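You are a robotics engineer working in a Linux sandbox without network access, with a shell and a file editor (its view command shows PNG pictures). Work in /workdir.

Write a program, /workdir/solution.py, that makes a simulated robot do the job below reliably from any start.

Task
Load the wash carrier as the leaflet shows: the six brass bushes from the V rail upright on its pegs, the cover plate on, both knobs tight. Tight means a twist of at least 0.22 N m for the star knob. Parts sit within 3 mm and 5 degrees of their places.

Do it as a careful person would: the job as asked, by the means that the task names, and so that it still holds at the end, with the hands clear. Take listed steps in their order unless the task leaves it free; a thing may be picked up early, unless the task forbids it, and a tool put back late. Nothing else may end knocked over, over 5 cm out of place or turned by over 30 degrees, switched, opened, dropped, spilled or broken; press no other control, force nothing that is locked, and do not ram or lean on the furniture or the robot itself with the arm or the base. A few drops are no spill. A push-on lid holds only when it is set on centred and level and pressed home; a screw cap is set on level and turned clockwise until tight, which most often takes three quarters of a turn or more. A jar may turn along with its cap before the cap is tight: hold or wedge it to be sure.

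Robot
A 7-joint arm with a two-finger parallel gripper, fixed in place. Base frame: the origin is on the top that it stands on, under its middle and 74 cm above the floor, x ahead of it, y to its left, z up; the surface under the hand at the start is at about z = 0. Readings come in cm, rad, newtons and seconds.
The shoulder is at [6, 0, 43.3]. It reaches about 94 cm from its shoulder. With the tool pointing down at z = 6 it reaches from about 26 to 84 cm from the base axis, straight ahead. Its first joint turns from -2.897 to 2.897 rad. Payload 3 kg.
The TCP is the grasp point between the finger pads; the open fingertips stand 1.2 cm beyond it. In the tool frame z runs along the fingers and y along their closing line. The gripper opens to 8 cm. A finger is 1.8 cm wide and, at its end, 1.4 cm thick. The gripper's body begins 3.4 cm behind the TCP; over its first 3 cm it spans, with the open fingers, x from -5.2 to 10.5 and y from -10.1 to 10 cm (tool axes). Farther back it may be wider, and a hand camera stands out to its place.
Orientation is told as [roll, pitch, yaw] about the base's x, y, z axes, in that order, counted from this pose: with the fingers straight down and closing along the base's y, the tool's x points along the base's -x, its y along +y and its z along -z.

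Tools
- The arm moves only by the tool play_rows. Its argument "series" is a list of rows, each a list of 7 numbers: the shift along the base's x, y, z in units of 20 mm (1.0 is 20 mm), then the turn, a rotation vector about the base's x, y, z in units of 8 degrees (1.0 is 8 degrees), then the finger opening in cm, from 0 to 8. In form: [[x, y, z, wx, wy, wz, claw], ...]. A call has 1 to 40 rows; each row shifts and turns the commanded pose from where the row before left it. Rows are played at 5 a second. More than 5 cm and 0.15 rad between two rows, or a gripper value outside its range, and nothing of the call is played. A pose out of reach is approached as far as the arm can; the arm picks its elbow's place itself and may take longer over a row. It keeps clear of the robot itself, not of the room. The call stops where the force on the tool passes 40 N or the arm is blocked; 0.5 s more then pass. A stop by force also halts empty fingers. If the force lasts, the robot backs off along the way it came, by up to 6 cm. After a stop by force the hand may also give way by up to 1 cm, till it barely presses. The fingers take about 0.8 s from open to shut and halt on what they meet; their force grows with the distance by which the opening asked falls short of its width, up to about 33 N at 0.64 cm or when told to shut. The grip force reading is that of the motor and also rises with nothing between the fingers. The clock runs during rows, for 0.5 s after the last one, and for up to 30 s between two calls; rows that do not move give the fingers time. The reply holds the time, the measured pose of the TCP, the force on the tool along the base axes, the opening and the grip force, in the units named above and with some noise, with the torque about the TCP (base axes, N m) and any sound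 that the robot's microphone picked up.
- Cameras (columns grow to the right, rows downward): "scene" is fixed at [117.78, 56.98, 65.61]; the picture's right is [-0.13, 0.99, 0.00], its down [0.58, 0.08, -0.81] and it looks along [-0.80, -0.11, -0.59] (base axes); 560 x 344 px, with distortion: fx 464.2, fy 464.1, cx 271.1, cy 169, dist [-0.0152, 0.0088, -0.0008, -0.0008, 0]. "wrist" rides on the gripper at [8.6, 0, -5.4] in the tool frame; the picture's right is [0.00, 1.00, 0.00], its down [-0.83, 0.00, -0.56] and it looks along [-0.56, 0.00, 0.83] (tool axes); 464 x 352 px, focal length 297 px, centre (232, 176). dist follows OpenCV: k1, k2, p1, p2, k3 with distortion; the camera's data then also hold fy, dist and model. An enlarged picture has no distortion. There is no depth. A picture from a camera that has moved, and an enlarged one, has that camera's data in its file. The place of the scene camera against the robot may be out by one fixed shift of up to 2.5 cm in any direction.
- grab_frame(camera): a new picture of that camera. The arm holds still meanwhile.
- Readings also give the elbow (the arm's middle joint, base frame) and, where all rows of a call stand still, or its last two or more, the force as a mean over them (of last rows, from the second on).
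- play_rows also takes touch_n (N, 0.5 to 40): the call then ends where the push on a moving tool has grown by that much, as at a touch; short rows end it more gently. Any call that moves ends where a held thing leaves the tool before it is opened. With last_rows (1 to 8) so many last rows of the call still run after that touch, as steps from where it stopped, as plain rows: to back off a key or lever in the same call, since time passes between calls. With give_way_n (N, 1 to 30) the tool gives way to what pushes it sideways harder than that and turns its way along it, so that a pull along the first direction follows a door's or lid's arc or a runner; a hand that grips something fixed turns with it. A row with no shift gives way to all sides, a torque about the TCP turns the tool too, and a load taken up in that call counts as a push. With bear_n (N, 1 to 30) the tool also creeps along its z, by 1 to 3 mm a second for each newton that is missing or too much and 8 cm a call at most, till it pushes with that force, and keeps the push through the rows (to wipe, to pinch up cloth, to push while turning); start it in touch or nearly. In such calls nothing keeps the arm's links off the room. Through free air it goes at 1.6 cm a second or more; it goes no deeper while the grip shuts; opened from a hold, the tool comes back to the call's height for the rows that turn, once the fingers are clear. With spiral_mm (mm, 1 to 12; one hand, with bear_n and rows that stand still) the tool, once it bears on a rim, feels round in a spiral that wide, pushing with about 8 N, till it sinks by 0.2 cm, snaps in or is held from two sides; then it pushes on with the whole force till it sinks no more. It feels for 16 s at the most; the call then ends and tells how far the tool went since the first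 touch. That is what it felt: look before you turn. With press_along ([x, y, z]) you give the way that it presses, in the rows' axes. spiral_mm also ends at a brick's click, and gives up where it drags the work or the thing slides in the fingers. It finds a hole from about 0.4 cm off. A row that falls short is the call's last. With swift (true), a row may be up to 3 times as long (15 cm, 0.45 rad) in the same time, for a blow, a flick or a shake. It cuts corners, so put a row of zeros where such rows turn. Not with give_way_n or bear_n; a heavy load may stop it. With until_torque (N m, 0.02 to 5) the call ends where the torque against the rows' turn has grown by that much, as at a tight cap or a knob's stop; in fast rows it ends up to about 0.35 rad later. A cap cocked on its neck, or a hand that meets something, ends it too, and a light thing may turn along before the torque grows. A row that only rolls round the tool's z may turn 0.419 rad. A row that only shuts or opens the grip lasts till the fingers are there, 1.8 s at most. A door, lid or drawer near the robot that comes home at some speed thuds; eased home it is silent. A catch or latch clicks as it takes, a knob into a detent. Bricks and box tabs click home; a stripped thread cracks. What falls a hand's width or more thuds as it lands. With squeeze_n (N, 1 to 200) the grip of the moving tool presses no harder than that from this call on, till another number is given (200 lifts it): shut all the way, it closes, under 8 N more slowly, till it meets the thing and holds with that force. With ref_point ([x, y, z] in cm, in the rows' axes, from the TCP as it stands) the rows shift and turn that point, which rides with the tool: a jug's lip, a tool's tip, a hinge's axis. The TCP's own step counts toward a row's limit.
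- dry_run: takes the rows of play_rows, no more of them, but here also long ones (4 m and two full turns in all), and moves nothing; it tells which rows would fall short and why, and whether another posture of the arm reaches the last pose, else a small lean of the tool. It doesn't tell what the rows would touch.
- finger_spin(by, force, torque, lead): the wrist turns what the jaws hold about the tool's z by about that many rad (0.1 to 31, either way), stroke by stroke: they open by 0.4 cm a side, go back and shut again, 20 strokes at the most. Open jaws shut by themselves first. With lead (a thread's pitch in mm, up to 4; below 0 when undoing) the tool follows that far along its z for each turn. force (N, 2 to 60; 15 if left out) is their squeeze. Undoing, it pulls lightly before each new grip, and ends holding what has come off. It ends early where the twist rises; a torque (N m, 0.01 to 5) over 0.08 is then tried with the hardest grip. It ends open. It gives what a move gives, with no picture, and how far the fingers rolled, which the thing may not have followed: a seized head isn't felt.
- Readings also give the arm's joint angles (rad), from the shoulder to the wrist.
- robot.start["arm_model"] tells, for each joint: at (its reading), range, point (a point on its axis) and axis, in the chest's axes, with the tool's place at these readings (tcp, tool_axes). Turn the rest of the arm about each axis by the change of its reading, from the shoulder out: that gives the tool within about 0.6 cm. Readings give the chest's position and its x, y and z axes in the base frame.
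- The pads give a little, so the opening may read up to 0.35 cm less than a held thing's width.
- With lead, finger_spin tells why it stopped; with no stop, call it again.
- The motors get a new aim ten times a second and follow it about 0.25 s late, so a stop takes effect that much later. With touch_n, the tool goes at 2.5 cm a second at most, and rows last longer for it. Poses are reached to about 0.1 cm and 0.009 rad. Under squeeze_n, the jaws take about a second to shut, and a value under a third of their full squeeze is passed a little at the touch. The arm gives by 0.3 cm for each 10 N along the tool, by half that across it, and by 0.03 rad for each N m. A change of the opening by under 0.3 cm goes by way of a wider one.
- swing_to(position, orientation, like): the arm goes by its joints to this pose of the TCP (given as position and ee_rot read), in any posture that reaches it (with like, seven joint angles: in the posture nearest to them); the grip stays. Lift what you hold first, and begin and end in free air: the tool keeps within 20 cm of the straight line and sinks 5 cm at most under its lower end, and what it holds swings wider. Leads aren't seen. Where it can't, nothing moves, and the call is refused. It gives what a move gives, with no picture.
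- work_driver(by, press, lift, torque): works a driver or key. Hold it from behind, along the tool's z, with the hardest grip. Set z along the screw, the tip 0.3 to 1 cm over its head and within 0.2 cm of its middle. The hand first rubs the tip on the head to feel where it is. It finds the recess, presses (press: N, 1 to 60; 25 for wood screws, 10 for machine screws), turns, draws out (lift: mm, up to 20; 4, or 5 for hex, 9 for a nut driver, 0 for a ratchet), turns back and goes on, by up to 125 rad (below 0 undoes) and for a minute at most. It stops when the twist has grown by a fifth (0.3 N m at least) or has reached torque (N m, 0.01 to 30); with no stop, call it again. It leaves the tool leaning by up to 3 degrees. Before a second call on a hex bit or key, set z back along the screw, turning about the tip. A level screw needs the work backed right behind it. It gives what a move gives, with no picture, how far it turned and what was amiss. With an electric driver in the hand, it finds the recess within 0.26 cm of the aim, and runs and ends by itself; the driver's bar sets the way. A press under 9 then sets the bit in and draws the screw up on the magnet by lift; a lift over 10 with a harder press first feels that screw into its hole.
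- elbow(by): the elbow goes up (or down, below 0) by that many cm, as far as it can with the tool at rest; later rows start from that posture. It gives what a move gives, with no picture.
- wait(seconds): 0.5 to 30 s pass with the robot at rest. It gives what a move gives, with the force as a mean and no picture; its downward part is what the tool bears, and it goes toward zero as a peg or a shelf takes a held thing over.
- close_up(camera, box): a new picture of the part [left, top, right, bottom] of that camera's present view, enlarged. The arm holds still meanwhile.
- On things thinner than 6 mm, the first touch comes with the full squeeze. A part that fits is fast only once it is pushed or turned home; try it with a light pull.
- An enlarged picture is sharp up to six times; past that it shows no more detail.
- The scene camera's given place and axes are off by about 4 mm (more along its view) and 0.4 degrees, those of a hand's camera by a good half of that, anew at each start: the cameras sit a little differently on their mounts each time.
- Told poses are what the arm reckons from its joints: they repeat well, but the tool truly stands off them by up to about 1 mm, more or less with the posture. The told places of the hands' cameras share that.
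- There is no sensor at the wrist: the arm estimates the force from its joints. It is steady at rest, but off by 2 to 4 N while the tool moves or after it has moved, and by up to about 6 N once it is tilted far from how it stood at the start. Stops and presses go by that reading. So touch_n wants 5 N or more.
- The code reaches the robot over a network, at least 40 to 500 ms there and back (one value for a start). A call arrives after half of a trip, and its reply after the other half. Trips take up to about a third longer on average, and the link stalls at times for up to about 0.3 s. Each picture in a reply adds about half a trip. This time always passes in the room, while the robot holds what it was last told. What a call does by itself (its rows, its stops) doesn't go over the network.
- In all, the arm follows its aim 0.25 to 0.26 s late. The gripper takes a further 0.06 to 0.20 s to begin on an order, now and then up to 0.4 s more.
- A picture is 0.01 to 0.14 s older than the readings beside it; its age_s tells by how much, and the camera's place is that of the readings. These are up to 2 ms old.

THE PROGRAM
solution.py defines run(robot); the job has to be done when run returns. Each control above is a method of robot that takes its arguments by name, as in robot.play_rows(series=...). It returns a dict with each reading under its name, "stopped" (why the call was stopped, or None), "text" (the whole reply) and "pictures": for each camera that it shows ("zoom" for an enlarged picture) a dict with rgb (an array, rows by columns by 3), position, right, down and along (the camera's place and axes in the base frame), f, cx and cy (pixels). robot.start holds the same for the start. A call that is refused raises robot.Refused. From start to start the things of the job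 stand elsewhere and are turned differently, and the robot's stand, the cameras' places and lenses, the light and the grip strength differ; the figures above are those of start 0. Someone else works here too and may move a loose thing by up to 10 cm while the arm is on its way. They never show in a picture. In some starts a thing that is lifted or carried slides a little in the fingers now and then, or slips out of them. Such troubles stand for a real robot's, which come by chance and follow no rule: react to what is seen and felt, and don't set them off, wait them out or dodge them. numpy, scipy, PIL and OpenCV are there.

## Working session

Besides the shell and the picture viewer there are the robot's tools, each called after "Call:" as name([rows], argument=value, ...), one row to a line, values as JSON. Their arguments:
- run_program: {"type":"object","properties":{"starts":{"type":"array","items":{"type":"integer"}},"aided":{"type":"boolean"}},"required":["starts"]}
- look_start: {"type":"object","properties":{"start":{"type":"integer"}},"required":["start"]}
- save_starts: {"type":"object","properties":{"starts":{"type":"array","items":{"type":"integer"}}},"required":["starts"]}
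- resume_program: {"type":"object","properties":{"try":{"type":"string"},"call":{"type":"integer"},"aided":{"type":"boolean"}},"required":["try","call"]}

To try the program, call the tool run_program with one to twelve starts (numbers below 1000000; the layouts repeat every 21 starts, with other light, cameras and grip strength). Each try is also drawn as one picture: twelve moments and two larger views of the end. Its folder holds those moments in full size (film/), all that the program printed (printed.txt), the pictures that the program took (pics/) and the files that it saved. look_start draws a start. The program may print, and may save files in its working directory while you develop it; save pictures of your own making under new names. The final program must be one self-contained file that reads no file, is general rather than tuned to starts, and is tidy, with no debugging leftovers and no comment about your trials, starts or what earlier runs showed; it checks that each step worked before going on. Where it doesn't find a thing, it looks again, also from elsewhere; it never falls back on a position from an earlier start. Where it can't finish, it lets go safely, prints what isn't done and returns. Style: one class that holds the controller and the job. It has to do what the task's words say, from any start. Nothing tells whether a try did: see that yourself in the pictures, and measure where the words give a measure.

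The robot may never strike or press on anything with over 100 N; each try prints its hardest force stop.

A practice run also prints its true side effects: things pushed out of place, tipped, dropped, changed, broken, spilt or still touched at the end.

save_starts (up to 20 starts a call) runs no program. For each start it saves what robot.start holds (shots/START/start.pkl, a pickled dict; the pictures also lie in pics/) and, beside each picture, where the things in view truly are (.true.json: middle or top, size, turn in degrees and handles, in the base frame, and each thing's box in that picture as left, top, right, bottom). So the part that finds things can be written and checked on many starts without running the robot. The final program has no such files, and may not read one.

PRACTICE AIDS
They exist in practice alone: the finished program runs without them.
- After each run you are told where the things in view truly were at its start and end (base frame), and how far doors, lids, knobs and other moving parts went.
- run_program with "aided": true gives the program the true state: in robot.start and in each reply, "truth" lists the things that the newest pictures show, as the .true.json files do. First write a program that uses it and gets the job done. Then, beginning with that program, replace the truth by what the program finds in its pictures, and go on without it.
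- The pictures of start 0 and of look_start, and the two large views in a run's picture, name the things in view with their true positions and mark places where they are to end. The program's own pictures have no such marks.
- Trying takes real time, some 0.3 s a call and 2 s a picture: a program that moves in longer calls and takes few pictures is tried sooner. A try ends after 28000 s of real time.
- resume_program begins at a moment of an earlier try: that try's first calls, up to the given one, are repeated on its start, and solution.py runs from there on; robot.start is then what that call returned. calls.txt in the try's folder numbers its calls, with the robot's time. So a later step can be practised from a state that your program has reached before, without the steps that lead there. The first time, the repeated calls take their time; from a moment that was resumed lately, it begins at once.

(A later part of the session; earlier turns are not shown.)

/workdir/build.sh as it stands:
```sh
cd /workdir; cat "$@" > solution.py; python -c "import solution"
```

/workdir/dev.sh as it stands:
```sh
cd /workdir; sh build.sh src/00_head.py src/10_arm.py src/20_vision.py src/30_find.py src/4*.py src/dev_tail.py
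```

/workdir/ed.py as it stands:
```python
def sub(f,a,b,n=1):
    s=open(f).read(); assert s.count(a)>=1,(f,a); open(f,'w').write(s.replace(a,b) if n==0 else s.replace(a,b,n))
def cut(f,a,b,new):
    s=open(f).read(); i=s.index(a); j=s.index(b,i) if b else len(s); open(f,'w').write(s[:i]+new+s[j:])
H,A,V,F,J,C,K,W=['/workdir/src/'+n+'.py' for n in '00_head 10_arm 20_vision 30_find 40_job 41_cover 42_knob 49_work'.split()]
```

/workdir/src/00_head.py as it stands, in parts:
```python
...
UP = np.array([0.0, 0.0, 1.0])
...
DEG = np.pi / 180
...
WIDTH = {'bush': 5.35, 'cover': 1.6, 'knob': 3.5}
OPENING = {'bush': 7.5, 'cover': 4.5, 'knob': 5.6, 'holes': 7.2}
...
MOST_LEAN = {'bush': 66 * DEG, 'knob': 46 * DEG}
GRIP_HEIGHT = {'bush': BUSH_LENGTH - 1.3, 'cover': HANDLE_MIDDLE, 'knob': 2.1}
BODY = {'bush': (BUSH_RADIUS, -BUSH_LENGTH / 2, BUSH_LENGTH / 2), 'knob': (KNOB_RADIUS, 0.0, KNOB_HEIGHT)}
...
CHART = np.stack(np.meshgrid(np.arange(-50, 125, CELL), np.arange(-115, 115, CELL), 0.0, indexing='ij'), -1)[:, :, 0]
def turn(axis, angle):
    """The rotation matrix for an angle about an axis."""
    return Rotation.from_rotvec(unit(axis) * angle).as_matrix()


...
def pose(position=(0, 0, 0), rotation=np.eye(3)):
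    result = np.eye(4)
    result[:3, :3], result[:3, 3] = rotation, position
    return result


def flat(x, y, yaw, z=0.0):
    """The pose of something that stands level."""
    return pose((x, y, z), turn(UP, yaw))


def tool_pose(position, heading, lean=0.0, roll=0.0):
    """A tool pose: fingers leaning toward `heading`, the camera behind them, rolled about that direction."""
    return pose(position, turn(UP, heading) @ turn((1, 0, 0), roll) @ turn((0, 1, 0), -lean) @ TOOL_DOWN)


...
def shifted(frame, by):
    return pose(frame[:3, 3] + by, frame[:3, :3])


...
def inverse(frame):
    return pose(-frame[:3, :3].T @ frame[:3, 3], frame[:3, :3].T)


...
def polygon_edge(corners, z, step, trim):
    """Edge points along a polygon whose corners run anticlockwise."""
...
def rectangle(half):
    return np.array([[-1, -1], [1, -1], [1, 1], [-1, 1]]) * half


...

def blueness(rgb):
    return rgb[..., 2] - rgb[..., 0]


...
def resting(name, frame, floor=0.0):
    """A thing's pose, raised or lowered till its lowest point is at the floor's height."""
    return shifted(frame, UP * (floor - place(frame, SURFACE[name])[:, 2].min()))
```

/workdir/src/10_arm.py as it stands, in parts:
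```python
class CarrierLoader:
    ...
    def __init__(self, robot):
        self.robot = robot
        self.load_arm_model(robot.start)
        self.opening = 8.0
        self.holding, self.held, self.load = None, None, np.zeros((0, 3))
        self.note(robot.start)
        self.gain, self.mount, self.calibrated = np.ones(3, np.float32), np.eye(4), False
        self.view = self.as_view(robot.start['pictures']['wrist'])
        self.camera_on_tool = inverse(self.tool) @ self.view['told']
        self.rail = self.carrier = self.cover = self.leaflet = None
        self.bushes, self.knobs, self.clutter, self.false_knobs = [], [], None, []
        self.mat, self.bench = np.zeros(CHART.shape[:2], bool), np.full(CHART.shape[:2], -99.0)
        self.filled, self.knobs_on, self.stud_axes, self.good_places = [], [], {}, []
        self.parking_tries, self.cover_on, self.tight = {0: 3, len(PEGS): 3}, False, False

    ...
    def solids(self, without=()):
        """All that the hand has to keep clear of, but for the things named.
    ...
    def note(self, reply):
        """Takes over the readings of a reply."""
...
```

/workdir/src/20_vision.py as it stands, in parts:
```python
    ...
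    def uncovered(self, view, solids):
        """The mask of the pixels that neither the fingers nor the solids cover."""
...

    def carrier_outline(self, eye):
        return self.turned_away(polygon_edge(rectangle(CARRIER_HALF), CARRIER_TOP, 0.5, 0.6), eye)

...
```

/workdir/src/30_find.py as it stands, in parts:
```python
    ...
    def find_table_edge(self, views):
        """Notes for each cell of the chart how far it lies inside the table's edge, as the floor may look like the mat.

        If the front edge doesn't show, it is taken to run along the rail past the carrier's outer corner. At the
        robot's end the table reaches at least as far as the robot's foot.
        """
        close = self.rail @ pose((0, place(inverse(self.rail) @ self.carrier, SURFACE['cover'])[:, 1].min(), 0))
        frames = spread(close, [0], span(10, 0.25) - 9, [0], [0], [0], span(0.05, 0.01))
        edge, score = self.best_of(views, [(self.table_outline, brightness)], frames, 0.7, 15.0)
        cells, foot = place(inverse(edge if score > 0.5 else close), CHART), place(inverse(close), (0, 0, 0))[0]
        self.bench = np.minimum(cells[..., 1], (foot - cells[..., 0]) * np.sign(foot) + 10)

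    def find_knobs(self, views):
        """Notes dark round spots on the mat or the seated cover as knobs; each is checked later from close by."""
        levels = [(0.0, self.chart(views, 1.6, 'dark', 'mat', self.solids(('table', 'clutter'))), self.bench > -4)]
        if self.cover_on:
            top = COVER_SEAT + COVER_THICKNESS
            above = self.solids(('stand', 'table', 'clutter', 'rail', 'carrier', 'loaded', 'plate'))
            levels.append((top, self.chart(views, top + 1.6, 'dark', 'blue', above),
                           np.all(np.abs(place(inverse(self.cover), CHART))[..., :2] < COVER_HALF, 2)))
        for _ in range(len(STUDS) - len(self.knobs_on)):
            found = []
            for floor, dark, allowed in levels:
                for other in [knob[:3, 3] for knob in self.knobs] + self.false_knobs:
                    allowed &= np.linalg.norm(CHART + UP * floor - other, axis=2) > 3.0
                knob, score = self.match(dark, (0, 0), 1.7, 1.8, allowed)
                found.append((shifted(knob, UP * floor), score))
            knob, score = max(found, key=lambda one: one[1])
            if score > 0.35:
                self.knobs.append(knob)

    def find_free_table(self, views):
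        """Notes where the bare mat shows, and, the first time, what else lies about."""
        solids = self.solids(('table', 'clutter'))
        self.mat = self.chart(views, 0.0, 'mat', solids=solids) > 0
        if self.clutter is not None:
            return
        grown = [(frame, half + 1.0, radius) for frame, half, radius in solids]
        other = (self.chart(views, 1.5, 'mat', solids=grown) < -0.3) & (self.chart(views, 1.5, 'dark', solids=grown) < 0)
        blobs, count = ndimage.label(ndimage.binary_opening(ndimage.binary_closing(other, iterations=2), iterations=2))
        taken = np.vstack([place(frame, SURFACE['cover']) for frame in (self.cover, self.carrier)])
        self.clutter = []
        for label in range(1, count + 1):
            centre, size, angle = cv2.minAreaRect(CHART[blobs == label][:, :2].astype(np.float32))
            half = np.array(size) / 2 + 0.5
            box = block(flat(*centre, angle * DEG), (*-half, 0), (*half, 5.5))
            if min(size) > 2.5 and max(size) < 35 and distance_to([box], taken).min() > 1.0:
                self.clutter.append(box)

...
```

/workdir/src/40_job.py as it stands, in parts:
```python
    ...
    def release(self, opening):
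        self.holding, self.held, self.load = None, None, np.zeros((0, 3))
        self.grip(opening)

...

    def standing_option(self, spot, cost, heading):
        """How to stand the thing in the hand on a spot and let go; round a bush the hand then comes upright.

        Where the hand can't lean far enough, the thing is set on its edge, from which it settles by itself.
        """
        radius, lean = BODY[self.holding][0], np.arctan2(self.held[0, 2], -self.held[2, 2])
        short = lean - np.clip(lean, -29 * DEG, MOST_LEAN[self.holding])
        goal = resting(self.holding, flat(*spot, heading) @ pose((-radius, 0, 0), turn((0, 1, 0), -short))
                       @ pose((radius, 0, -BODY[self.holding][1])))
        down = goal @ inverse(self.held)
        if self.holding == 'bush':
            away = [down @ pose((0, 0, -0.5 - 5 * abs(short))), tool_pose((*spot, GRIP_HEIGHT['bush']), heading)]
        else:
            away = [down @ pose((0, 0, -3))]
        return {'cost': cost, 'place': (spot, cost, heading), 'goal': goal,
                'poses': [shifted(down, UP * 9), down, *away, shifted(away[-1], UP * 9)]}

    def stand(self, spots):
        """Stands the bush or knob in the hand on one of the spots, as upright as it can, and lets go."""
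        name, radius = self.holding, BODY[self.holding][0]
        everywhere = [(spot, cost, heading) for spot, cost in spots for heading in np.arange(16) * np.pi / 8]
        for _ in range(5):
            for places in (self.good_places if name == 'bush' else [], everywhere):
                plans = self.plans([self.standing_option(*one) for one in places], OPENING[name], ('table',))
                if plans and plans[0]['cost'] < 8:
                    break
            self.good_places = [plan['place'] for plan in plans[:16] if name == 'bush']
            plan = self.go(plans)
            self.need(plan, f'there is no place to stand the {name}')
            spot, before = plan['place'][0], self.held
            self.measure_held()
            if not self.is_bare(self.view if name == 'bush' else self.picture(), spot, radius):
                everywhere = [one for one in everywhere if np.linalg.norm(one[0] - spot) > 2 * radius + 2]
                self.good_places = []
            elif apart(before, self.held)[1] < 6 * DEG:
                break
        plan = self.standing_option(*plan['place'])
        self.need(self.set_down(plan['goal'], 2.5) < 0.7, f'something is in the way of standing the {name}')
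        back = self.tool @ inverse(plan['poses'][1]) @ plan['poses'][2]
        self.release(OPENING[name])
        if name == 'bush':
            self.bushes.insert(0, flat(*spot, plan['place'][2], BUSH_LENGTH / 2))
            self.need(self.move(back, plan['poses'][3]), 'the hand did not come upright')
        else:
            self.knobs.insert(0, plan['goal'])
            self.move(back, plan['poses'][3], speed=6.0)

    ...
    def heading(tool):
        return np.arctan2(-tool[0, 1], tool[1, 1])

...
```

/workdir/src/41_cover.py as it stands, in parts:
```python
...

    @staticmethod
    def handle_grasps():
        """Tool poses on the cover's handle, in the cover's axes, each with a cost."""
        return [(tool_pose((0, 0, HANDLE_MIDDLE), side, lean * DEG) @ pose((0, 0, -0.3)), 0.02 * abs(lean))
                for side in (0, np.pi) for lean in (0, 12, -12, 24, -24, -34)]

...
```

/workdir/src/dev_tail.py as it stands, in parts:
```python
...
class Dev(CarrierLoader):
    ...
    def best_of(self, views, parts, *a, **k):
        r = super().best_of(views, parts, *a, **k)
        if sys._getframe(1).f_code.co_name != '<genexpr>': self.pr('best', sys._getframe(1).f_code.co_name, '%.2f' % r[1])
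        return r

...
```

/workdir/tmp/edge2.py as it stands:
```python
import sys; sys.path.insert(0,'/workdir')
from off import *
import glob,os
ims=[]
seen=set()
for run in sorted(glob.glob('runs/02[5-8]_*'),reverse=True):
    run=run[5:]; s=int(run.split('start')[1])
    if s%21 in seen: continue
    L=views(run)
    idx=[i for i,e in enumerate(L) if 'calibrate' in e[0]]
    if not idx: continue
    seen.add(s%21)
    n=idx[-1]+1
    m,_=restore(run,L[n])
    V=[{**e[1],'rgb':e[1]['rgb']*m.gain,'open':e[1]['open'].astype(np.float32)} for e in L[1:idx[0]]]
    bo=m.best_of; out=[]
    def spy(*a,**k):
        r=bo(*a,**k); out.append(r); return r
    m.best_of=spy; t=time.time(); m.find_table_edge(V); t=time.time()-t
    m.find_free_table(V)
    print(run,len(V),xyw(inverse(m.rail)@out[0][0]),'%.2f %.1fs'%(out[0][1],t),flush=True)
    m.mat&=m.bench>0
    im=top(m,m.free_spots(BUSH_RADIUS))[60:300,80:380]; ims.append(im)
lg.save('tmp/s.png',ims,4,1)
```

View /workdir/tmp/s.png

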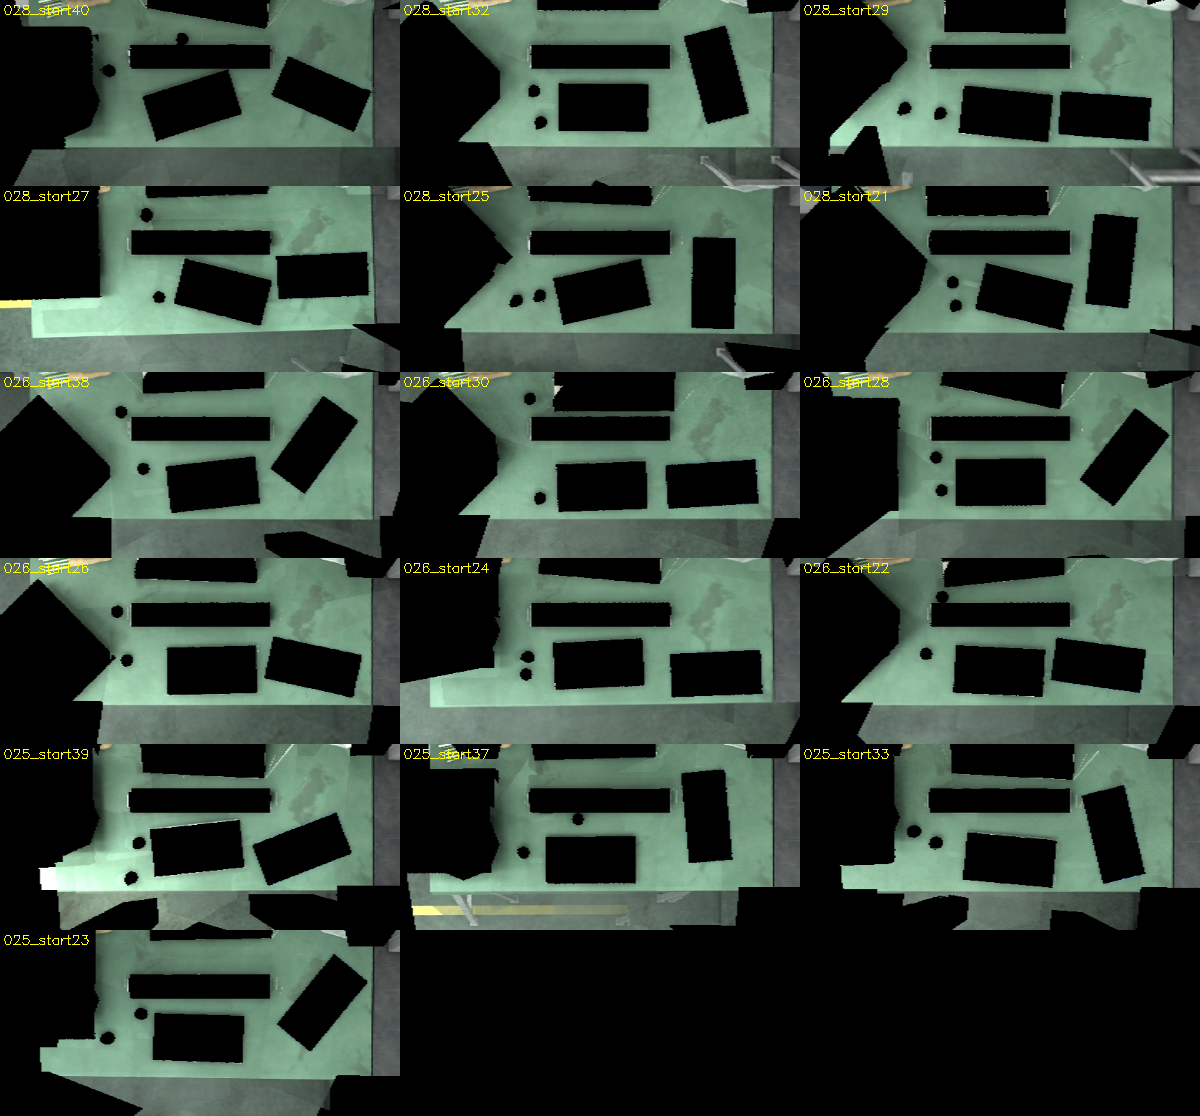

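```bash
cd /workdir && python3 - <<'E'
from ed import *
sub(A, "self.mat, self.bench = np.zeros(CHART.shape[:2], bool), np.full(CHART.shape[:2], -99.0)", "self.mat = self.bench = None")
sub(H, "def blueness(rgb):", "def brightness(rgb):\n    return rgb[..., 1]\n\n\ndef blueness(rgb):")
sub(V, "    def carrier_outline(self, eye):", '''    @staticmethod
    def table_outline(_eye):
        return polygon_edge(rectangle((45, 1)) + (0, 1), 0.0, 1.5, 0.0)[:60]

    def carrier_outline(self, eye):''')
cut(J, "    def standing_option(self", "    def stand(self", '''    def standing_option(self, spot, cost, heading):
        """How to stand the thing in the hand on a spot and let go; round a bush the hand then comes upright.

        Where the hand can't lean far enough, the thing is set on its edge, from which it settles by itself. A knob that
        won't settle upright needs room for another grip from the other side.
        """
        radius, lean = BODY[self.holding][0], np.arctan2(self.held[0, 2], -self.held[2, 2])
        short = lean - np.clip(lean, -29 * DEG, MOST_LEAN[self.holding])
        goal = resting(self.holding, flat(*spot, heading) @ pose((-radius, 0, 0), turn((0, 1, 0), -short))
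                       @ pose((radius, 0, -BODY[self.holding][1])))
        down = goal @ inverse(self.held)
        if self.holding == 'bush':
            upright = tool_pose((*spot, GRIP_HEIGHT['bush']), heading)
            away = [down @ pose((0, 0, -0.5 - 5 * abs(short))), upright, shifted(upright, UP * 9)]
        else:
            away = [down @ pose((0, 0, -3)), shifted(down @ pose((0, 0, -3)), UP * 9)]
            if abs(short) > 35 * DEG:
                away.append(tool_pose((*down[:2, 3], 2.5), self.heading(down), (30 if lean > 0 else -42) * DEG))
        return {'cost': cost, 'place': (spot, cost, heading), 'goal': goal,
                'poses': [shifted(down, UP * 9), down, *away]}

''')
sub(J, """        self.release(OPENING[name])
        if name == 'bush':
""", """        if name == 'knob':
            self.release(WIDTH[name] + 0.6)
            self.note(self.robot.wait(seconds=1.0))
        self.release(OPENING[name])
        if name == 'bush':
""")
E
sh dev.sh; python3 tmp/edge2.py
```

```text
028_start40 8 [  0.   -31.77   0.     0.  ] 0.82 0.1s
028_start32 5 [  0.   -31.96   0.    -0.57] 0.47 0.1s
028_start29 5 [  0.   -30.93   0.    -0.  ] 0.95 0.1s
028_start27 5 [  0.   -31.73   0.     2.29] 0.72 0.1s
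028_start25 5 [  0.   -31.01   0.    -0.  ] 0.52 0.1s
028_start21 5 [  0.   -31.28   0.    -0.  ] 0.70 0.0s
026_start38 7 [  0.   -30.94   0.     0.  ] 0.54 0.1s
026_start30 5 [  0.   -28.69   0.     2.86] 0.56 0.1s
026_start28 5 [  0.   -32.19   0.    -0.57] 0.68 0.1s
026_start26 5 [  0.   -31.11   0.     0.57] 0.43 0.1s
026_start24 5 [ -0.   -31.06   0.     1.15] 0.74 0.1s
026_start22 5 [  0.   -31.03   0.     0.57] 0.49 0.1s
025_start39 3 [  0.   -31.37   0.    -0.57] 0.50 0.0s
025_start37 5 [ -0.   -31.31   0.     0.57] 0.76 0.1s
025_start33 3 [  0.   -28.72   0.    -2.86] 0.41 0.0s
025_start23 3 [ -0.   -32.17   0.    -1.15] 0.50 0.0s
```

View /workdir/tmp/s.png

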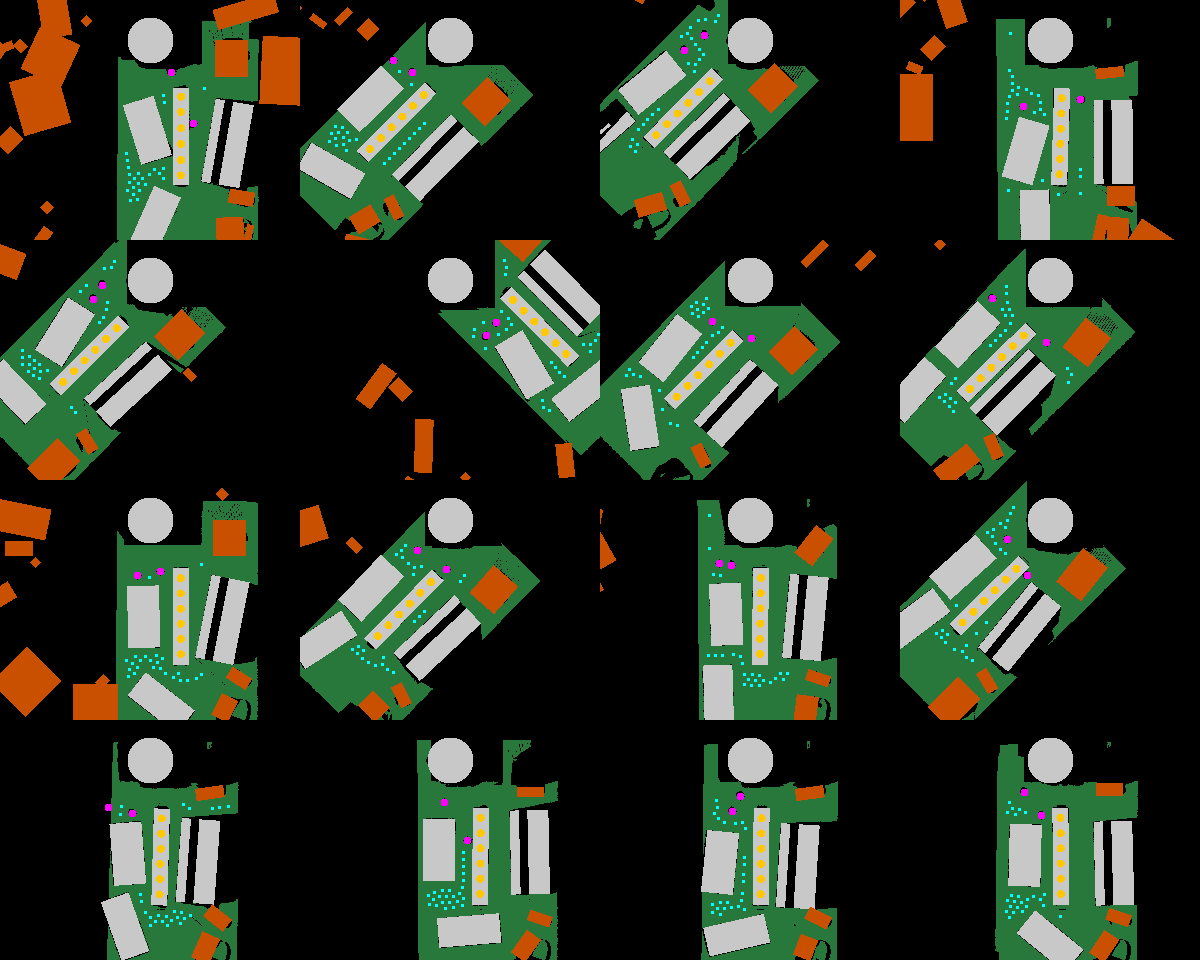

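```bash
cd /workdir && python3 - <<'E'
from ed import *
sub(F, """        edge, score = self.best_of(views, [(self.table_outline""", """        views = [{**view, 'open': self.uncovered(view, self.solids(('table', 'clutter')))} for view in views]
        edge, score = self.best_of(views, [(self.table_outline""")
sub(F, """        blobs, count = ndimage.label(ndimage.binary_opening(ndimage.binary_closing(other, iterations=2), iterations=2))
""", """        other = ndimage.binary_closing(other & (self.bench > 0), iterations=2)
        blobs, count = ndimage.label(ndimage.binary_opening(other, iterations=2))
""")
E
sh dev.sh; python3 tmp/edge2.py
```

```text
028_start40 8 [  0.   -32.02   0.     0.  ] 0.93 0.2s
028_start32 5 [  0.   -31.96   0.    -0.57] 0.48 0.1s
028_start29 5 [  0.   -31.18   0.    -0.  ] 0.99 0.1s
028_start27 5 [  0.   -31.73   0.     2.29] 0.78 0.1s
028_start25 5 [  0.   -31.01   0.    -0.57] 0.64 0.1s
028_start21 5 [  0.   -32.03   0.    -0.  ] 0.89 0.1s
026_start38 7 [  0.   -30.94   0.     0.  ] 0.69 0.2s
026_start30 5 [  0.   -32.19   0.     0.  ] 0.60 0.1s
026_start28 5 [  0.   -32.19   0.    -0.57] 0.73 0.1s
026_start26 5 [  0.   -31.11   0.     0.57] 0.46 0.1s
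026_start24 5 [ -0.   -31.06   0.     1.15] 0.78 0.1s
026_start22 5 [  0.   -31.03   0.     0.57] 0.53 0.1s
025_start39 3 [  0.   -31.37   0.    -0.57] 0.55 0.0s
025_start37 5 [ -0.   -31.31   0.     0.57] 0.99 0.1s
025_start33 3 [  0.   -31.22   0.    -0.57] 0.34 0.0s
025_start23 3 [ -0.   -32.17   0.    -1.15] 0.51 0.0s
```

```bash
cd /workdir && python3 - <<'E'
from ed import *
sub(F, "edge if score > 0.5 else close", "edge if score > 0.25 else close")
sub(F, "self.bench > -4)]", "self.bench > -7)]")
E
cp dev_main.py tmp/dev_right.py; echo "m.work()" > dev_main.py; sh dev.sh; cat src/41_cover.py
```

```text
    # ------------------------------------------------------------------ the cover

    def put_cover_on(self):
        for _ in range(4):
            self.locate_cover()
            plans = self.plans(self.cover_options(), OPENING['cover'], ('handle',))
            if plans:
                break
            self.drag_cover()
        self.need(plans, 'the cover is out of reach')
        if self.cover[2, 3] < COVER_SEAT - 1.0:
            self.check_bushes(self.heading(plans[0]['poses'][-1]))
        self.fetch_cover(plans)
        self.seat_cover()

    def locate_cover(self):
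        """Corrects the cover's pose from close by."""
        outward = np.arctan2(*(self.cover[:2, 3] - self.shoulder[:2])[::-1])
        view = self.look_from(place(self.cover, (0, 0, COVER_THICKNESS)), 33, outward + np.pi + span(np.pi, np.pi / 4)[1:],
                              np.array([10, 25, 40]) * DEG)
        self.need(view, 'the cover can not be looked at')
        cover, share = self.fit_cover([view], self.cover, self.cover[2, 3] > 0.5, (1.2, 0.8, 0.4, 0.2))
        self.need(share > 0.55, 'the cover is not where it was')
        self.cover = cover

    @staticmethod
    def handle_grasps():
        """Tool poses on the cover's handle, in the cover's axes, each with a cost."""
        return [(tool_pose((0, 0, HANDLE_MIDDLE), side, lean * DEG) @ pose((0, 0, -0.3)), 0.02 * abs(lean))
                for side in (0, np.pi) for lean in (0, 12, -12, 24, -24, -34)]

    @staticmethod
    def hole_grasps():
        """Tool poses with the fingertips in two neighbouring holes, in the cover's axes, each with a cost."""
        grasps = []
        for one, other in itertools.permutations(PEGS, 2):
            if np.linalg.norm(other - one) < 9:
                pair = flat(*(one + other) / 2, np.arctan2(*(other - one)[::-1]) + np.pi / 2)
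                for lean in np.array([0, 15, -15, 28, -30, -42]) * DEG:
                    corner = 0.9 * np.sin(lean)
                    tips = tool_pose((corner, 0, 0.15 + abs(corner)), 0, lean)
                    grasps.append((pair @ tips @ pose((0, 0, -1.2)), abs(lean)))
        return grasps

    def cover_options(self):
        """Ways to grip the cover and to carry it, level, onto the studs."""
        options = []
        for (grasp, cost), side in itertools.product(self.handle_grasps(), (0, np.pi)):
            start, end = self.cover @ grasp, self.carrier @ flat(0, 0, side, COVER_SEAT) @ grasp
            options.append({'cost': cost + 0.2 * apart(start, end)[1], 'grasp': grasp,
                            'poses': [shifted(start, UP * 6), start, shifted(start, UP * (COVER_SEAT + 6 - self.cover[2, 3])),
                                      shifted(end, UP * 6), end]})
        return [option for option in options if self.stretch(option['poses'][1]) < LONGEST_STRETCH]

    def nearer_place(self):
        """The pose to which the cover can be slid so that the arm can lift it level."""
        inward = unit((self.shoulder - self.cover[:3, 3]) * (1, 1, 0))
        places = spread(self.cover, span(10, 1), span(10, 1), [0], [0], [0], span(0.45, 0.15))
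        shifts = places[:, :3, 3] - self.cover[:3, 3]
        places = places[shifts @ inward > 0.5 * np.linalg.norm(shifts, axis=1)]
        stretch = np.min([self.stretch(places @ grasp) for grasp, cost in self.handle_grasps() if cost < 0.6], 0)
        costs = (3 * np.maximum(stretch - LONGEST_STRETCH + 1.2, 0)
                 + np.array([apart(self.cover, one) for one in places]) @ (0.1, 1.5))
        solids = self.solids(('table', 'plate', 'handle'))
        ways = np.array([[between(self.cover, one, share) for share in (0.3, 0.65, 1)] for one in places])
        room = self.room(ways.reshape(-1, 4, 4), SURFACE['cover'], solids).reshape(-1, 3).min(1)
        least = min(0.4, self.room([self.cover], SURFACE['cover'], solids)[0] - 0.05)
        costs += 1.5 * np.maximum(1.5 - room, 0) + 99 * (room < least)
        self.need(costs.min() < 99, 'there is no room to slide the cover nearer')
        return places[costs.argmin()]

    def reach_cover(self, plans, opening):
        """Lowers the open fingers to the cover by one of the plans; gives that plan."""
        self.open_to(opening)
        plan = self.go(plans)
        self.need(plan, 'the cover is out of reach')
        cover, share = self.fit_cover([self.picture()], self.cover, self.cover[2, 3] > 0.5, (0.5, 0.3, 0.2))
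        self.need(share > 0.5, 'the cover is not where it was')
        self.cover = cover
        self.need(self.lower(cover @ plan['grasp'], 2.5) < 0.4, 'the fingers met something on their way to the cover')
        return plan

    def drag_cover(self):
        """Slides the cover nearer with the fingertips in two of its holes."""
        nearer = self.nearer_place()
        for share in (1.0, 0.5, 0.25):
            goal = between(self.cover, nearer, share)
            options = [{'cost': cost, 'grasp': grasp,
                        'poses': [shifted(self.cover @ grasp, UP * 5), self.cover @ grasp, goal @ grasp]}
                       for grasp, cost in self.hole_grasps()]
            plans = self.plans(options, OPENING['holes'], ('plate', 'table'))
            if plans:
                break
        plan = self.reach_cover(plans, OPENING['holes'])
        self.move(goal @ plan['grasp'], speed=2.5, spin=0.15, touch_n=25)
        self.cover = level(self.tool @ inverse(plan['grasp']))
        self.move(shifted(self.tool, UP * 7), speed=6.0)

    def check_bushes(self, heading):
        """Looks from above, with the hand at a heading, where exactly the carrier is and whether it is fully loaded."""
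        view = self.look_from(place(self.carrier, (0, 0, CARRIER_TOP)), 31, heading + np.array([0, 1, -1, 2]) * np.pi / 2, cost=2.0)
        self.need(view and self.fit_carrier([view]), 'the carrier is not where it was')
        self.filled = [peg for peg in self.filled if self.find_rim(view, self.seat(peg), 0.3) is not None]
        self.need(len(self.filled) == len(PEGS), 'not all bushes sit on their pegs')

    def fetch_cover(self, plans):
        """Brings the cover over the studs."""
        plan = self.reach_cover(plans, OPENING['cover'])
        self.take('cover', self.cover[:3, 3], self.cover[:3, 2])
        self.move(shifted(self.tool, UP * 2), speed=3.0)
        self.need(self.move(*plan['poses'][2:4], speed=9.0), 'the cover could not be carried over the studs')

    def seat_cover(self):
        """Lowers the cover over the studs onto the bushes, lets go and checks how it lies."""
        for twist in np.array([0, 0.6, -0.6, 0]) * DEG:
            self.measure_held()
            side = np.pi * (abs(wrap(yaw_of(self.tool @ self.held) - yaw_of(self.carrier))) > np.pi / 2)
            seat = self.carrier @ flat(0, 0, side + twist, COVER_SEAT)
            if self.set_down(seat, 3.0) > 0.3:
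                self.press_home(12, 3)
            self.measure_held()
            if self.is_seated(self.tool @ self.held):
                self.release(OPENING['cover'])
                self.cover = seat
                self.move(shifted(self.tool, UP * 8))
                self.check_cover()
                return
            self.move(shifted(self.tool, UP * (COVER_SEAT + 6 - (self.tool @ self.held)[2, 3])), speed=4.0)
        raise RuntimeError('the cover does not go over the studs')

    @staticmethod
    def is_seated(cover):
        """Whether both ends of the cover are at the height of the bushes."""
        return np.abs(place(cover, np.c_[STUDS, (0, 0)])[:, 2] - COVER_SEAT).max() < 0.6

    def check_cover(self):
        """Looks from above whether the cover lies on the bushes, and corrects the carrier's place by it."""
        self.cover_on = False
        view = self.look_from(self.cover[:3, 3], 31, self.heading(self.tool) + np.arange(4) * np.pi / 2, cost=1.0)
        self.need(view, 'the cover can not be looked at')
        cover, share = self.fit_cover([view], self.cover, True)
        self.need(share > 0.6 and self.is_seated(cover), 'the cover does not lie on the bushes')
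        self.cover, self.cover_on = cover, True
        self.carrier = flat(*cover[:2, 3], yaw_of(self.carrier) + wrap(yaw_of(cover) - yaw_of(self.carrier), np.pi))
```

Call:
run_program(starts=[21,22,25,29,40,31,34,35,36,23,39,33], aided=true)

```text
start 21: the program ran to its end; ended at 1096 s after 398 calls; force stops 0; side effects: none; picture: runs/029_start21/film.png
truly, at the start (base frame, cm): wash carrier middle [42.3, 37.1, 5.2], turned 31.0 degrees; brass bush middle [9.9, 31.1, 5.9], turned 135.0 degrees; brass bush middle [15.3, 36.5, 5.9], turned 135.0 degrees; brass bush middle [20.6, 41.9, 5.9], turned 135.0 degrees; brass bush middle [26.0, 47.2, 5.9], turned 135.0 degrees; brass bush middle [31.4, 52.6, 5.9], turned 135.0 degrees; brass bush middle [36.8, 58.0, 5.9], turned 135.0 degrees; blue cover plate middle [55.2, 67.1, 2.2], turned 129.0 degrees; star knob middle [27.8, 18.0, 1.1], turned 103.0 degrees; star knob middle [21.0, 23.1, 1.1], turned 85.0 degrees; leaflet middle [6.6, 54.9, 13.3], turned 45.0 degrees
truly, at the end (base frame, cm): wash carrier middle [42.3, 37.0, 5.2], turned 31.0 degrees; brass bush middle [51.8, 37.8, 4.8], turned -104.0 degrees; brass bush middle [44.5, 33.5, 4.8], turned 166.0 degrees; brass bush middle [37.0, 29.0, 4.8], turned 126.0 degrees; brass bush middle [47.4, 45.2, 4.8], turned 165.0 degrees; brass bush middle [40.0, 40.8, 4.8], turned 165.0 degrees; brass bush middle [32.7, 36.4, 4.8], turned 121.0 degrees; blue cover plate middle [42.2, 37.0, 10.3], turned -149.0 degrees; star knob middle [54.1, 44.2, 9.8], turned -25.0 degrees; star knob middle [30.4, 29.9, 9.8], turned 84.0 degrees
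Done: the bushes stand on their pegs, the cover is on and both knobs are tight.

start 22: the program ran to its end; ended at 716 s after 383 calls; force stops 0; side effects: none; picture: runs/029_start22/film.png
truly, at the start (base frame, cm): wash carrier middle [23.4, -43.7, 5.2], turned -48.0 degrees; brass bush middle [24.0, -17.0, 5.9], turned 45.0 degrees; brass bush middle [29.4, -22.3, 5.9], turned 45.0 degrees; brass bush middle [34.8, -27.7, 5.9], turned 45.0 degrees; brass bush middle [40.2, -33.1, 5.9], turned 45.0 degrees; brass bush middle [45.5, -38.5, 5.9], turned 45.0 degrees; brass bush middle [50.9, -43.8, 5.9], turned 45.0 degrees; blue cover plate middle [49.0, -66.7, 2.2], turned -53.0 degrees; star knob middle [27.2, -11.6, 1.1], turned 55.0 degrees; star knob middle [9.6, -21.7, 1.1], turned -121.0 degrees; leaflet middle [53.0, -15.6, 13.3], turned -39.0 degrees
truly, at the end (base frame, cm): wash carrier middle [23.4, -43.7, 5.2], turned -48.0 degrees; brass bush middle [26.0, -53.1, 4.8], turned 177.0 degrees; brass bush middle [20.2, -46.7, 4.8], turned 178.0 degrees; brass bush middle [14.5, -40.3, 4.8], turned -137.0 degrees; brass bush middle [32.4, -47.3, 4.8], turned -48.0 degrees; brass bush middle [26.6, -40.9, 4.8], turned 177.0 degrees; brass bush middle [20.8, -34.5, 4.8], turned 177.0 degrees; blue cover plate middle [23.5, -43.8, 10.3], turned 132.0 degrees; star knob middle [27.2, -11.6, 1.1], turned 55.0 degrees; star knob middle [14.1, -33.5, 10.6], turned -123.0 degrees; leaflet middle [53.0, -15.6, 13.3], turned -39.0 degrees; work gloves middle [25.0, 16.2, 1.3], turned -37.0 degrees
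Setback: the cover slipped out of the fingers.
Setback: the cover slipped out of the fingers.
Setback: the knob could not be gripped.
Setback: the knob could not be gripped.
Setback: the knob could not be gripped.
Setback: the knob could not be gripped.
Setback: the knob could not be gripped.
Not done: 0 bushes to load, 1 knobs to put on, the knobs to tighten.

start 25: the program ran to its end; ended at 1006 s after 380 calls; force stops 0; side effects: none; picture: runs/029_start25/film.png
truly, at the start (base frame, cm): wash carrier middle [25.8, -42.7, 5.2], turned -32.0 degrees; brass bush middle [24.0, -17.0, 5.9], turned 45.0 degrees; brass bush middle [29.4, -22.3, 5.9], turned 45.0 degrees; brass bush middle [34.8, -27.7, 5.9], turned 45.0 degrees; brass bush middle [40.2, -33.1, 5.9], turned 45.0 degrees; brass bush middle [45.5, -38.5, 5.9], turned 45.0 degrees; brass bush middle [50.9, -43.8, 5.9], turned 45.0 degrees; blue cover plate middle [55.5, -68.0, 2.2], turned -136.0 degrees; star knob middle [2.8, -23.9, 1.1], turned -74.0 degrees; star knob middle [9.5, -28.6, 1.1], turned 127.0 degrees; leaflet middle [51.7, -11.4, 13.3], turned -47.0 degrees
truly, at the end (base frame, cm): wash carrier middle [25.8, -42.7, 5.2], turned -32.0 degrees; brass bush middle [30.8, -51.0, 4.8], turned 13.0 degrees; brass bush middle [23.6, -46.3, 4.8], turned 13.0 degrees; brass bush middle [16.3, -41.8, 4.8], turned 58.0 degrees; brass bush middle [35.3, -43.7, 4.8], turned 103.0 degrees; brass bush middle [28.1, -39.1, 4.8], turned 13.0 degrees; brass bush middle [20.9, -34.5, 4.8], turned 13.0 degrees; blue cover plate middle [25.8, -42.8, 10.3], turned 148.0 degrees; star knob middle [37.5, -50.1, 9.8], turned -128.0 degrees; star knob middle [14.1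, -35.4, 9.8], turned 128.0 degrees
Done: the bushes stand on their pegs, the cover is on and both knobs are tight.

start 29: the program ran to its end; ended at 1067 s after 383 calls; force stops 0; side effects: none; picture: runs/029_start29/film.png
truly, at the start (base frame, cm): wash carrier middle [21.2, -49.1, 5.2], turned -50.0 degrees; brass bush middle [20.5, -20.5, 5.9], turned 45.0 degrees; brass bush middle [25.9, -25.9, 5.9], turned 45.0 degrees; brass bush middle [31.3, -31.3, 5.9], turned 45.0 degrees; brass bush middle [36.6, -36.6, 5.9], turned 45.0 degrees; brass bush middle [42.0, -42.0, 5.9], turned 45.0 degrees; brass bush middle [47.4, -47.4, 5.9], turned 45.0 degrees; blue cover plate middle [45.1, -73.8, 2.2], turned -49.0 degrees; star knob middle [5.2, -32.9, 1.1], turned 40.0 degrees; star knob middle [-2.5, -23.1, 1.1], turned 162.0 degrees; leaflet middle [47.9, -21.9, 13.3], turned -45.0 degrees
truly, at the end (base frame, cm): wash carrier middle [21.2, -49.1, 5.2], turned -50.0 degrees; brass bush middle [23.3, -58.4, 4.8], turned 175.0 degrees; brass bush middle [17.9, -51.9, 4.8], turned 175.0 degrees; brass bush middle [12.3, -45.3, 4.8], turned -140.0 degrees; brass bush middle [30.0, -53.1, 4.8], turned -95.0 degrees; brass bush middle [24.5, -46.5, 4.8], turned 175.0 degrees; brass bush middle [18.9, -39.8, 4.8], turned 175.0 degrees; blue cover plate middle [21.1, -49.2, 10.3], turned 130.0 degrees; star knob middle [30.0, -59.7, 9.8], turned -27.0 degrees; star knob middle [12.4, -38.5, 9.8], turned -176.0 degrees
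Done: the bushes stand on their pegs, the cover is on and both knobs are tight.

start 40: the program ran to its end; ended at 1085 s after 416 calls; force stops 0; side effects: none; picture: runs/029_start40/film.png
truly, at the start (base frame, cm): wash carrier middle [44.9, -1.8, 5.2], turned -163.0 degrees; brass bush middle [29.0, 15.0, 5.9], turned 90.0 degrees; brass bush middle [36.6, 15.0, 5.9], turned 90.0 degrees; brass bush middle [44.2, 15.0, 5.9], turned 90.0 degrees; brass bush middle [51.8, 15.0, 5.9], turned 90.0 degrees; brass bush middle [59.4, 15.0, 5.9], turned 90.0 degrees; brass bush middle [67.0, 15.0, 5.9], turned 90.0 degrees; blue cover plate middle [89.9, 2.2, 2.2], turned 156.0 degrees; star knob middle [41.8, 21.1, 1.1], turned -162.0 degrees; star knob middle [16.4, 10.0, 1.1], turned 16.0 degrees
truly, at the end (base frame, cm): wash carrier middle [44.9, -1.7, 5.2], turned -162.0 degrees; brass bush middle [54.3, -3.2, 4.8], turned -118.0 degrees; brass bush middle [46.2, -5.8, 4.8], turned -118.0 degrees; brass bush middle [38.0, -8.5, 4.8], turned -72.0 degrees; brass bush middle [51.8, 5.0, 4.8], turned -163.0 degrees; brass bush middle [43.6, 2.3, 4.8], turned -118.0 degrees; brass bush middle [35.5, -0.3, 4.8], turned -73.0 degrees; blue cover plate middle [44.9, -1.6, 10.3], turned 17.0 degrees; star knob middle [31.8, -5.9, 9.8], turned -135.0 degrees; star knob middle [58.1, 2.4, 9.8], turned -154.0 degrees; leaflet middle [51.4, 37.9, 13.3], turned -10.0 degrees
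Done: the bushes stand on their pegs, the cover is on and both knobs are tight.

start 31: the program ran to its end; ended at 920 s after 353 calls; force stops 0; side effects: none; picture: runs/029_start31/film.png
truly, at the start (base frame, cm): wash carrier middle [49.3, -10.4, 5.2], turned 1.0 degrees; brass bush middle [29.0, 5.0, 5.9], turned 90.0 degrees; brass bush middle [36.6, 5.0, 5.9], turned 90.0 degrees; brass bush middle [44.2, 5.0, 5.9], turned 90.0 degrees; brass bush middle [51.8, 5.0, 5.9], turned 90.0 degrees; brass bush middle [59.4, 5.0, 5.9], turned 90.0 degrees; brass bush middle [67.0, 5.0, 5.9], turned 90.0 degrees; blue cover plate middle [90.5, -2.8, 2.2], turned -18.0 degrees; star knob middle [22.7, -23.8, 1.1], turned -63.0 degrees; star knob middle [23.0, -12.3, 1.1], turned 52.0 degrees; leaflet middle [46.9, 22.0, 13.3], turned 6.0 degrees
truly, at the end (base frame, cm): wash carrier middle [49.3, -10.4, 5.2], turned 1.0 degrees; brass bush middle [57.9, -14.6, 4.8], turned -139.0 degrees; brass bush middle [49.4, -14.7, 4.8], turned -45.0 degrees; brass bush middle [40.8, -14.7, 4.8], turned -85.0 degrees; brass bush middle [57.9, -6.0, 4.8], turned -45.0 degrees; brass bush middle [49.3, -6.2, 4.8], turned -44.0 degrees; brass bush middle [40.7, -6.2, 4.8], turned -89.0 degrees; blue cover plate middle [49.3, -10.3, 10.3], turned -179.0 degrees; star knob middle [63.1, -10.2, 9.8], turned -130.0 degrees; star knob middle [35.5, -10.5, 9.8], turned 84.0 degrees; leaflet middle [46.9, 22.0, 13.3], turned 6.0 degrees
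Done: the bushes stand on their pegs, the cover is on and both knobs are tight.

start 34: the program ran to its end; ended at 1044 s after 393 calls; force stops 0; side effects: none; picture: runs/029_start34/film.png
truly, at the start (base frame, cm): wash carrier middle [29.1, -39.4, 5.2], turned -33.0 degrees; brass bush middle [27.6, -13.4, 5.9], turned 45.0 degrees; brass bush middle [33.0, -18.8, 5.9], turned 45.0 degrees; brass bush middle [38.3, -24.2, 5.9], turned 45.0 degrees; brass bush middle [43.7, -29.6, 5.9], turned 45.0 degrees; brass bush middle [49.1, -34.9, 5.9], turned 45.0 degrees; brass bush middle [54.4, -40.3, 5.9], turned 45.0 degrees; blue cover plate middle [62.7, -62.6, 2.2], turned 37.0 degrees; star knob middle [27.6, -0.2, 1.1], turned 60.0 degrees; star knob middle [8.8, -25.0, 1.1], turned -141.0 degrees
truly, at the end (base frame, cm): wash carrier middle [29.1, -39.4, 5.2], turned -33.0 degrees; brass bush middle [34.1, -47.6, 4.8], turned 12.0 degrees; brass bush middle [26.8, -42.9, 4.8], turned 12.0 degrees; brass bush middle [19.7, -38.3, 4.8], turned 61.0 degrees; brass bush middle [38.6, -40.3, 4.8], turned 102.0 degrees; brass bush middle [31.5, -35.7, 4.8], turned 12.0 degrees; brass bush middle [24.2, -31.1, 4.8], turned 12.0 degrees; blue cover plate middle [29.1, -39.3, 10.3], turned -33.0 degrees; star knob middle [17.5, -31.9, 9.8], turned -3.0 degrees; star knob middle [40.7, -46.9, 9.8], turned 177.0 degrees
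Done: the bushes stand on their pegs, the cover is on and both knobs are tight.

start 35: the program ran to its end; ended at 978 s after 394 calls; force stops 0; side effects: none; picture: runs/029_start35/film.png
truly, at the start (base frame, cm): wash carrier middle [52.7, -3.0, 5.2], turned 3.0 degrees; brass bush middle [29.0, 15.0, 5.9], turned 90.0 degrees; brass bush middle [36.6, 15.0, 5.9], turned 90.0 degrees; brass bush middle [44.2, 15.0, 5.9], turned 90.0 degrees; brass bush middle [51.8, 15.0, 5.9], turned 90.0 degrees; brass bush middle [59.4, 15.0, 5.9], turned 90.0 degrees; brass bush middle [67.0, 15.0, 5.9], turned 90.0 degrees; blue cover plate middle [90.3, 7.2, 2.2], turned 126.0 degrees; star knob middle [27.4, 3.5, 1.1], turned -2.0 degrees; star knob middle [22.2, -6.5, 1.1], turned -39.0 degrees
truly, at the end (base frame, cm): wash carrier middle [52.7, -3.0, 5.2], turned 3.0 degrees; brass bush middle [61.5, -6.9, 4.8], turned -132.0 degrees; brass bush middle [53.0, -7.4, 4.8], turned -132.0 degrees; brass bush middle [44.4, -7.8, 4.8], turned -87.0 degrees; brass bush middle [61.2, 1.7, 4.8], turned -43.0 degrees; brass bush middle [52.4, 1.2, 4.8], turned -132.0 degrees; brass bush middle [43.9, 0.8, 4.8], turned -88.0 degrees; blue cover plate middle [52.8, -3.1, 10.3], turned 3.0 degrees; star knob middle [66.5, -2.3, 9.8], turned -115.0 degrees; star knob middle [38.9, -3.8, 9.8], turned -33.0 degrees; leaflet middle [49.4, 35.2, 13.3], turned 3.0 degrees
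Done: the bushes stand on their pegs, the cover is on and both knobs are tight.

start 36: the program ran to its end; ended at 1046 s after 399 calls; force stops 0; side effects: none; picture: runs/029_start36/film.png
truly, at the start (base frame, cm): wash carrier middle [55.0, -1.1, 5.2], turned 171.0 degrees; brass bush middle [29.0, 15.0, 5.9], turned 90.0 degrees; brass bush middle [36.6, 15.0, 5.9], turned 90.0 degrees; brass bush middle [44.2, 15.0, 5.9], turned 90.0 degrees; brass bush middle [51.8, 15.0, 5.9], turned 90.0 degrees; brass bush middle [59.4, 15.0, 5.9], turned 90.0 degrees; brass bush middle [67.0, 15.0, 5.9], turned 90.0 degrees; blue cover plate middle [90.8, 8.7, 2.2], turned -151.0 degrees; star knob middle [29.9, -4.4, 1.1], turned -76.0 degrees; star knob middle [19.1, -0.8, 1.1], turned -96.0 degrees; leaflet middle [46.3, 31.8, 13.3], turned 5.0 degrees
truly, at the end (base frame, cm): wash carrier middle [54.9, -1.1, 5.2], turned 170.0 degrees; brass bush middle [62.7, -6.7, 4.8], turned -145.0 degrees; brass bush middle [54.3, -5.3, 4.8], turned 125.0 degrees; brass bush middle [45.8, -3.8, 4.8], turned 80.0 degrees; brass bush middle [64.2, 1.8, 4.8], turned 125.0 degrees; brass bush middle [55.7, 3.2, 4.8], turned 125.0 degrees; brass bush middle [47.2, 4.5, 4.8], turned 80.0 degrees; blue cover plate middle [54.9, -1.1, 10.3], turned -10.0 degrees; star knob middle [68.5, -3.4, 9.8], turned 148.0 degrees; star knob middle [41.3, 1.2, 9.8], turned -40.0 degrees; leaflet middle [46.3, 31.8, 13.3], turned 5.0 degrees
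Done: the bushes stand on their pegs, the cover is on and both knobs are tight.

start 23: the program ran to its end; ended at 1186 s after 422 calls; force stops 1, the hardest at 40 N; side effects: none; picture: runs/029_start23/film.png
truly, at the start (base frame, cm): wash carrier middle [47.4, -12.6, 5.2], turned -1.0 degrees; brass bush middle [29.0, 5.0, 5.9], turned 90.0 degrees; brass bush middle [36.6, 5.0, 5.9], turned 90.0 degrees; brass bush middle [44.2, 5.0, 5.9], turned 90.0 degrees; brass bush middle [51.8, 5.0, 5.9], turned 90.0 degrees; brass bush middle [59.4, 5.0, 5.9], turned 90.0 degrees; brass bush middle [67.0, 5.0, 5.9], turned 90.0 degrees; blue cover plate middle [90.4, 0.0, 2.2], turned -129.0 degrees; star knob middle [27.4, -4.5, 1.1], turned 132.0 degrees; star knob middle [16.1, -13.1, 1.1], turned -68.0 degrees
truly, at the end (base frame, cm): wash carrier middle [47.4, -12.6, 5.2], turned -1.0 degrees; brass bush middle [55.9, -17.1, 4.8], turned -136.0 degrees; brass bush middle [47.3, -16.9, 4.8], turned -137.0 degrees; brass bush middle [38.8, -16.8, 4.8], turned -85.0 degrees; brass bush middle [56.2, -8.6, 4.8], turned -47.0 degrees; brass bush middle [47.5, -8.4, 4.8], turned -136.0 degrees; brass bush middle [38.9, -8.2, 4.8], turned -91.0 degrees; blue cover plate middle [47.5, -12.6, 10.3], turned -1.0 degrees; star knob middle [61.2, -12.9, 9.8], turned 101.0 degrees; star knob middle [33.6, -12.3, 9.8], turned -42.0 degrees
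Done: the bushes stand on their pegs, the cover is on and both knobs are tight.

start 39: the program ran to its end; ended at 1080 s after 403 calls; force stops 1, the hardest at 40 N; side effects: none; picture: runs/029_start39/film.png
truly, at the start (base frame, cm): wash carrier middle [46.7, -11.5, 5.2], turned 6.0 degrees; brass bush middle [29.0, 5.0, 5.9], turned 90.0 degrees; brass bush middle [36.6, 5.0, 5.9], turned 90.0 degrees; brass bush middle [44.2, 5.0, 5.9], turned 90.0 degrees; brass bush middle [51.8, 5.0, 5.9], turned 90.0 degrees; brass bush middle [59.4, 5.0, 5.9], turned 90.0 degrees; brass bush middle [67.0, 5.0, 5.9], turned 90.0 degrees; blue cover plate middle [82.9, -12.2, 2.2], turned 21.0 degrees; star knob middle [26.5, -9.4, 1.1], turned 14.0 degrees; star knob middle [23.5, -21.6, 1.1], turned -134.0 degrees; leaflet middle [49.8, 23.4, 13.3], turned -3.0 degrees
truly, at the end (base frame, cm): wash carrier middle [46.6, -11.5, 5.2], turned 6.0 degrees; brass bush middle [55.7, -14.8, 4.8], turned 51.0 degrees; brass bush middle [47.0, -15.7, 4.8], turned 51.0 degrees; brass bush middle [38.6, -16.6, 4.8], turned 103.0 degrees; brass bush middle [54.8, -6.4, 4.8], turned 141.0 degrees; brass bush middle [46.2, -7.1, 4.8], turned 51.0 degrees; brass bush middle [37.7, -8.0, 4.8], turned 96.0 degrees; blue cover plate middle [46.7, -11.4, 10.3], turned -174.0 degrees; star knob middle [32.9, -12.8, 9.8], turned -51.0 degrees; star knob middle [60.4, -10.1, 9.8], turned -118.0 degrees; leaflet middle [49.8, 23.4, 13.3], turned -3.0 degrees
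Done: the bushes stand on their pegs, the cover is on and both knobs are tight.

start 33: the program ran to its end; ended at 1075 s after 430 calls; force stops 0; side effects: none; picture: runs/029_start33/film.png
truly, at the start (base frame, cm): wash carrier middle [51.1, -15.1, 5.2], turned -5.0 degrees; brass bush middle [29.0, 5.0, 5.9], turned 90.0 degrees; brass bush middle [36.6, 5.0, 5.9], turned 90.0 degrees; brass bush middle [44.2, 5.0, 5.9], turned 90.0 degrees; brass bush middle [51.8, 5.0, 5.9], turned 90.0 degrees; brass bush middle [59.4, 5.0, 5.9], turned 90.0 degrees; brass bush middle [67.0, 5.0, 5.9], turned 90.0 degrees; blue cover plate middle [87.2, -6.6, 2.2], turned 104.0 degrees; star knob middle [25.6, -9.2, 1.1], turned -151.0 degrees; star knob middle [17.9, -5.6, 1.1], turned 4.0 degrees; leaflet middle [52.5, 23.5, 13.3], turned -3.0 degrees
truly, at the end (base frame, cm): wash carrier middle [51.0, -15.1, 5.2], turned -5.0 degrees; brass bush middle [59.3, -20.1, 4.8], turned -140.0 degrees; brass bush middle [50.6, -19.4, 4.8], turned -140.0 degrees; brass bush middle [42.2, -18.6, 4.8], turned -95.0 degrees; brass bush middle [60.0, -11.5, 4.8], turned -50.0 degrees; brass bush middle [51.4, -10.8, 4.8], turned -50.0 degrees; brass bush middle [42.9, -10.1, 4.8], turned -95.0 degrees; blue cover plate middle [51.1, -15.0, 10.3], turned 175.0 degrees; star knob middle [37.3, -13.9, 9.8], turned -147.0 degrees; star knob middle [64.8, -16.2, 9.8], turned -36.0 degrees
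Setback: the knob does not go onto its stud.
Done: the bushes stand on their pegs, the cover is on and both knobs are tight.
```

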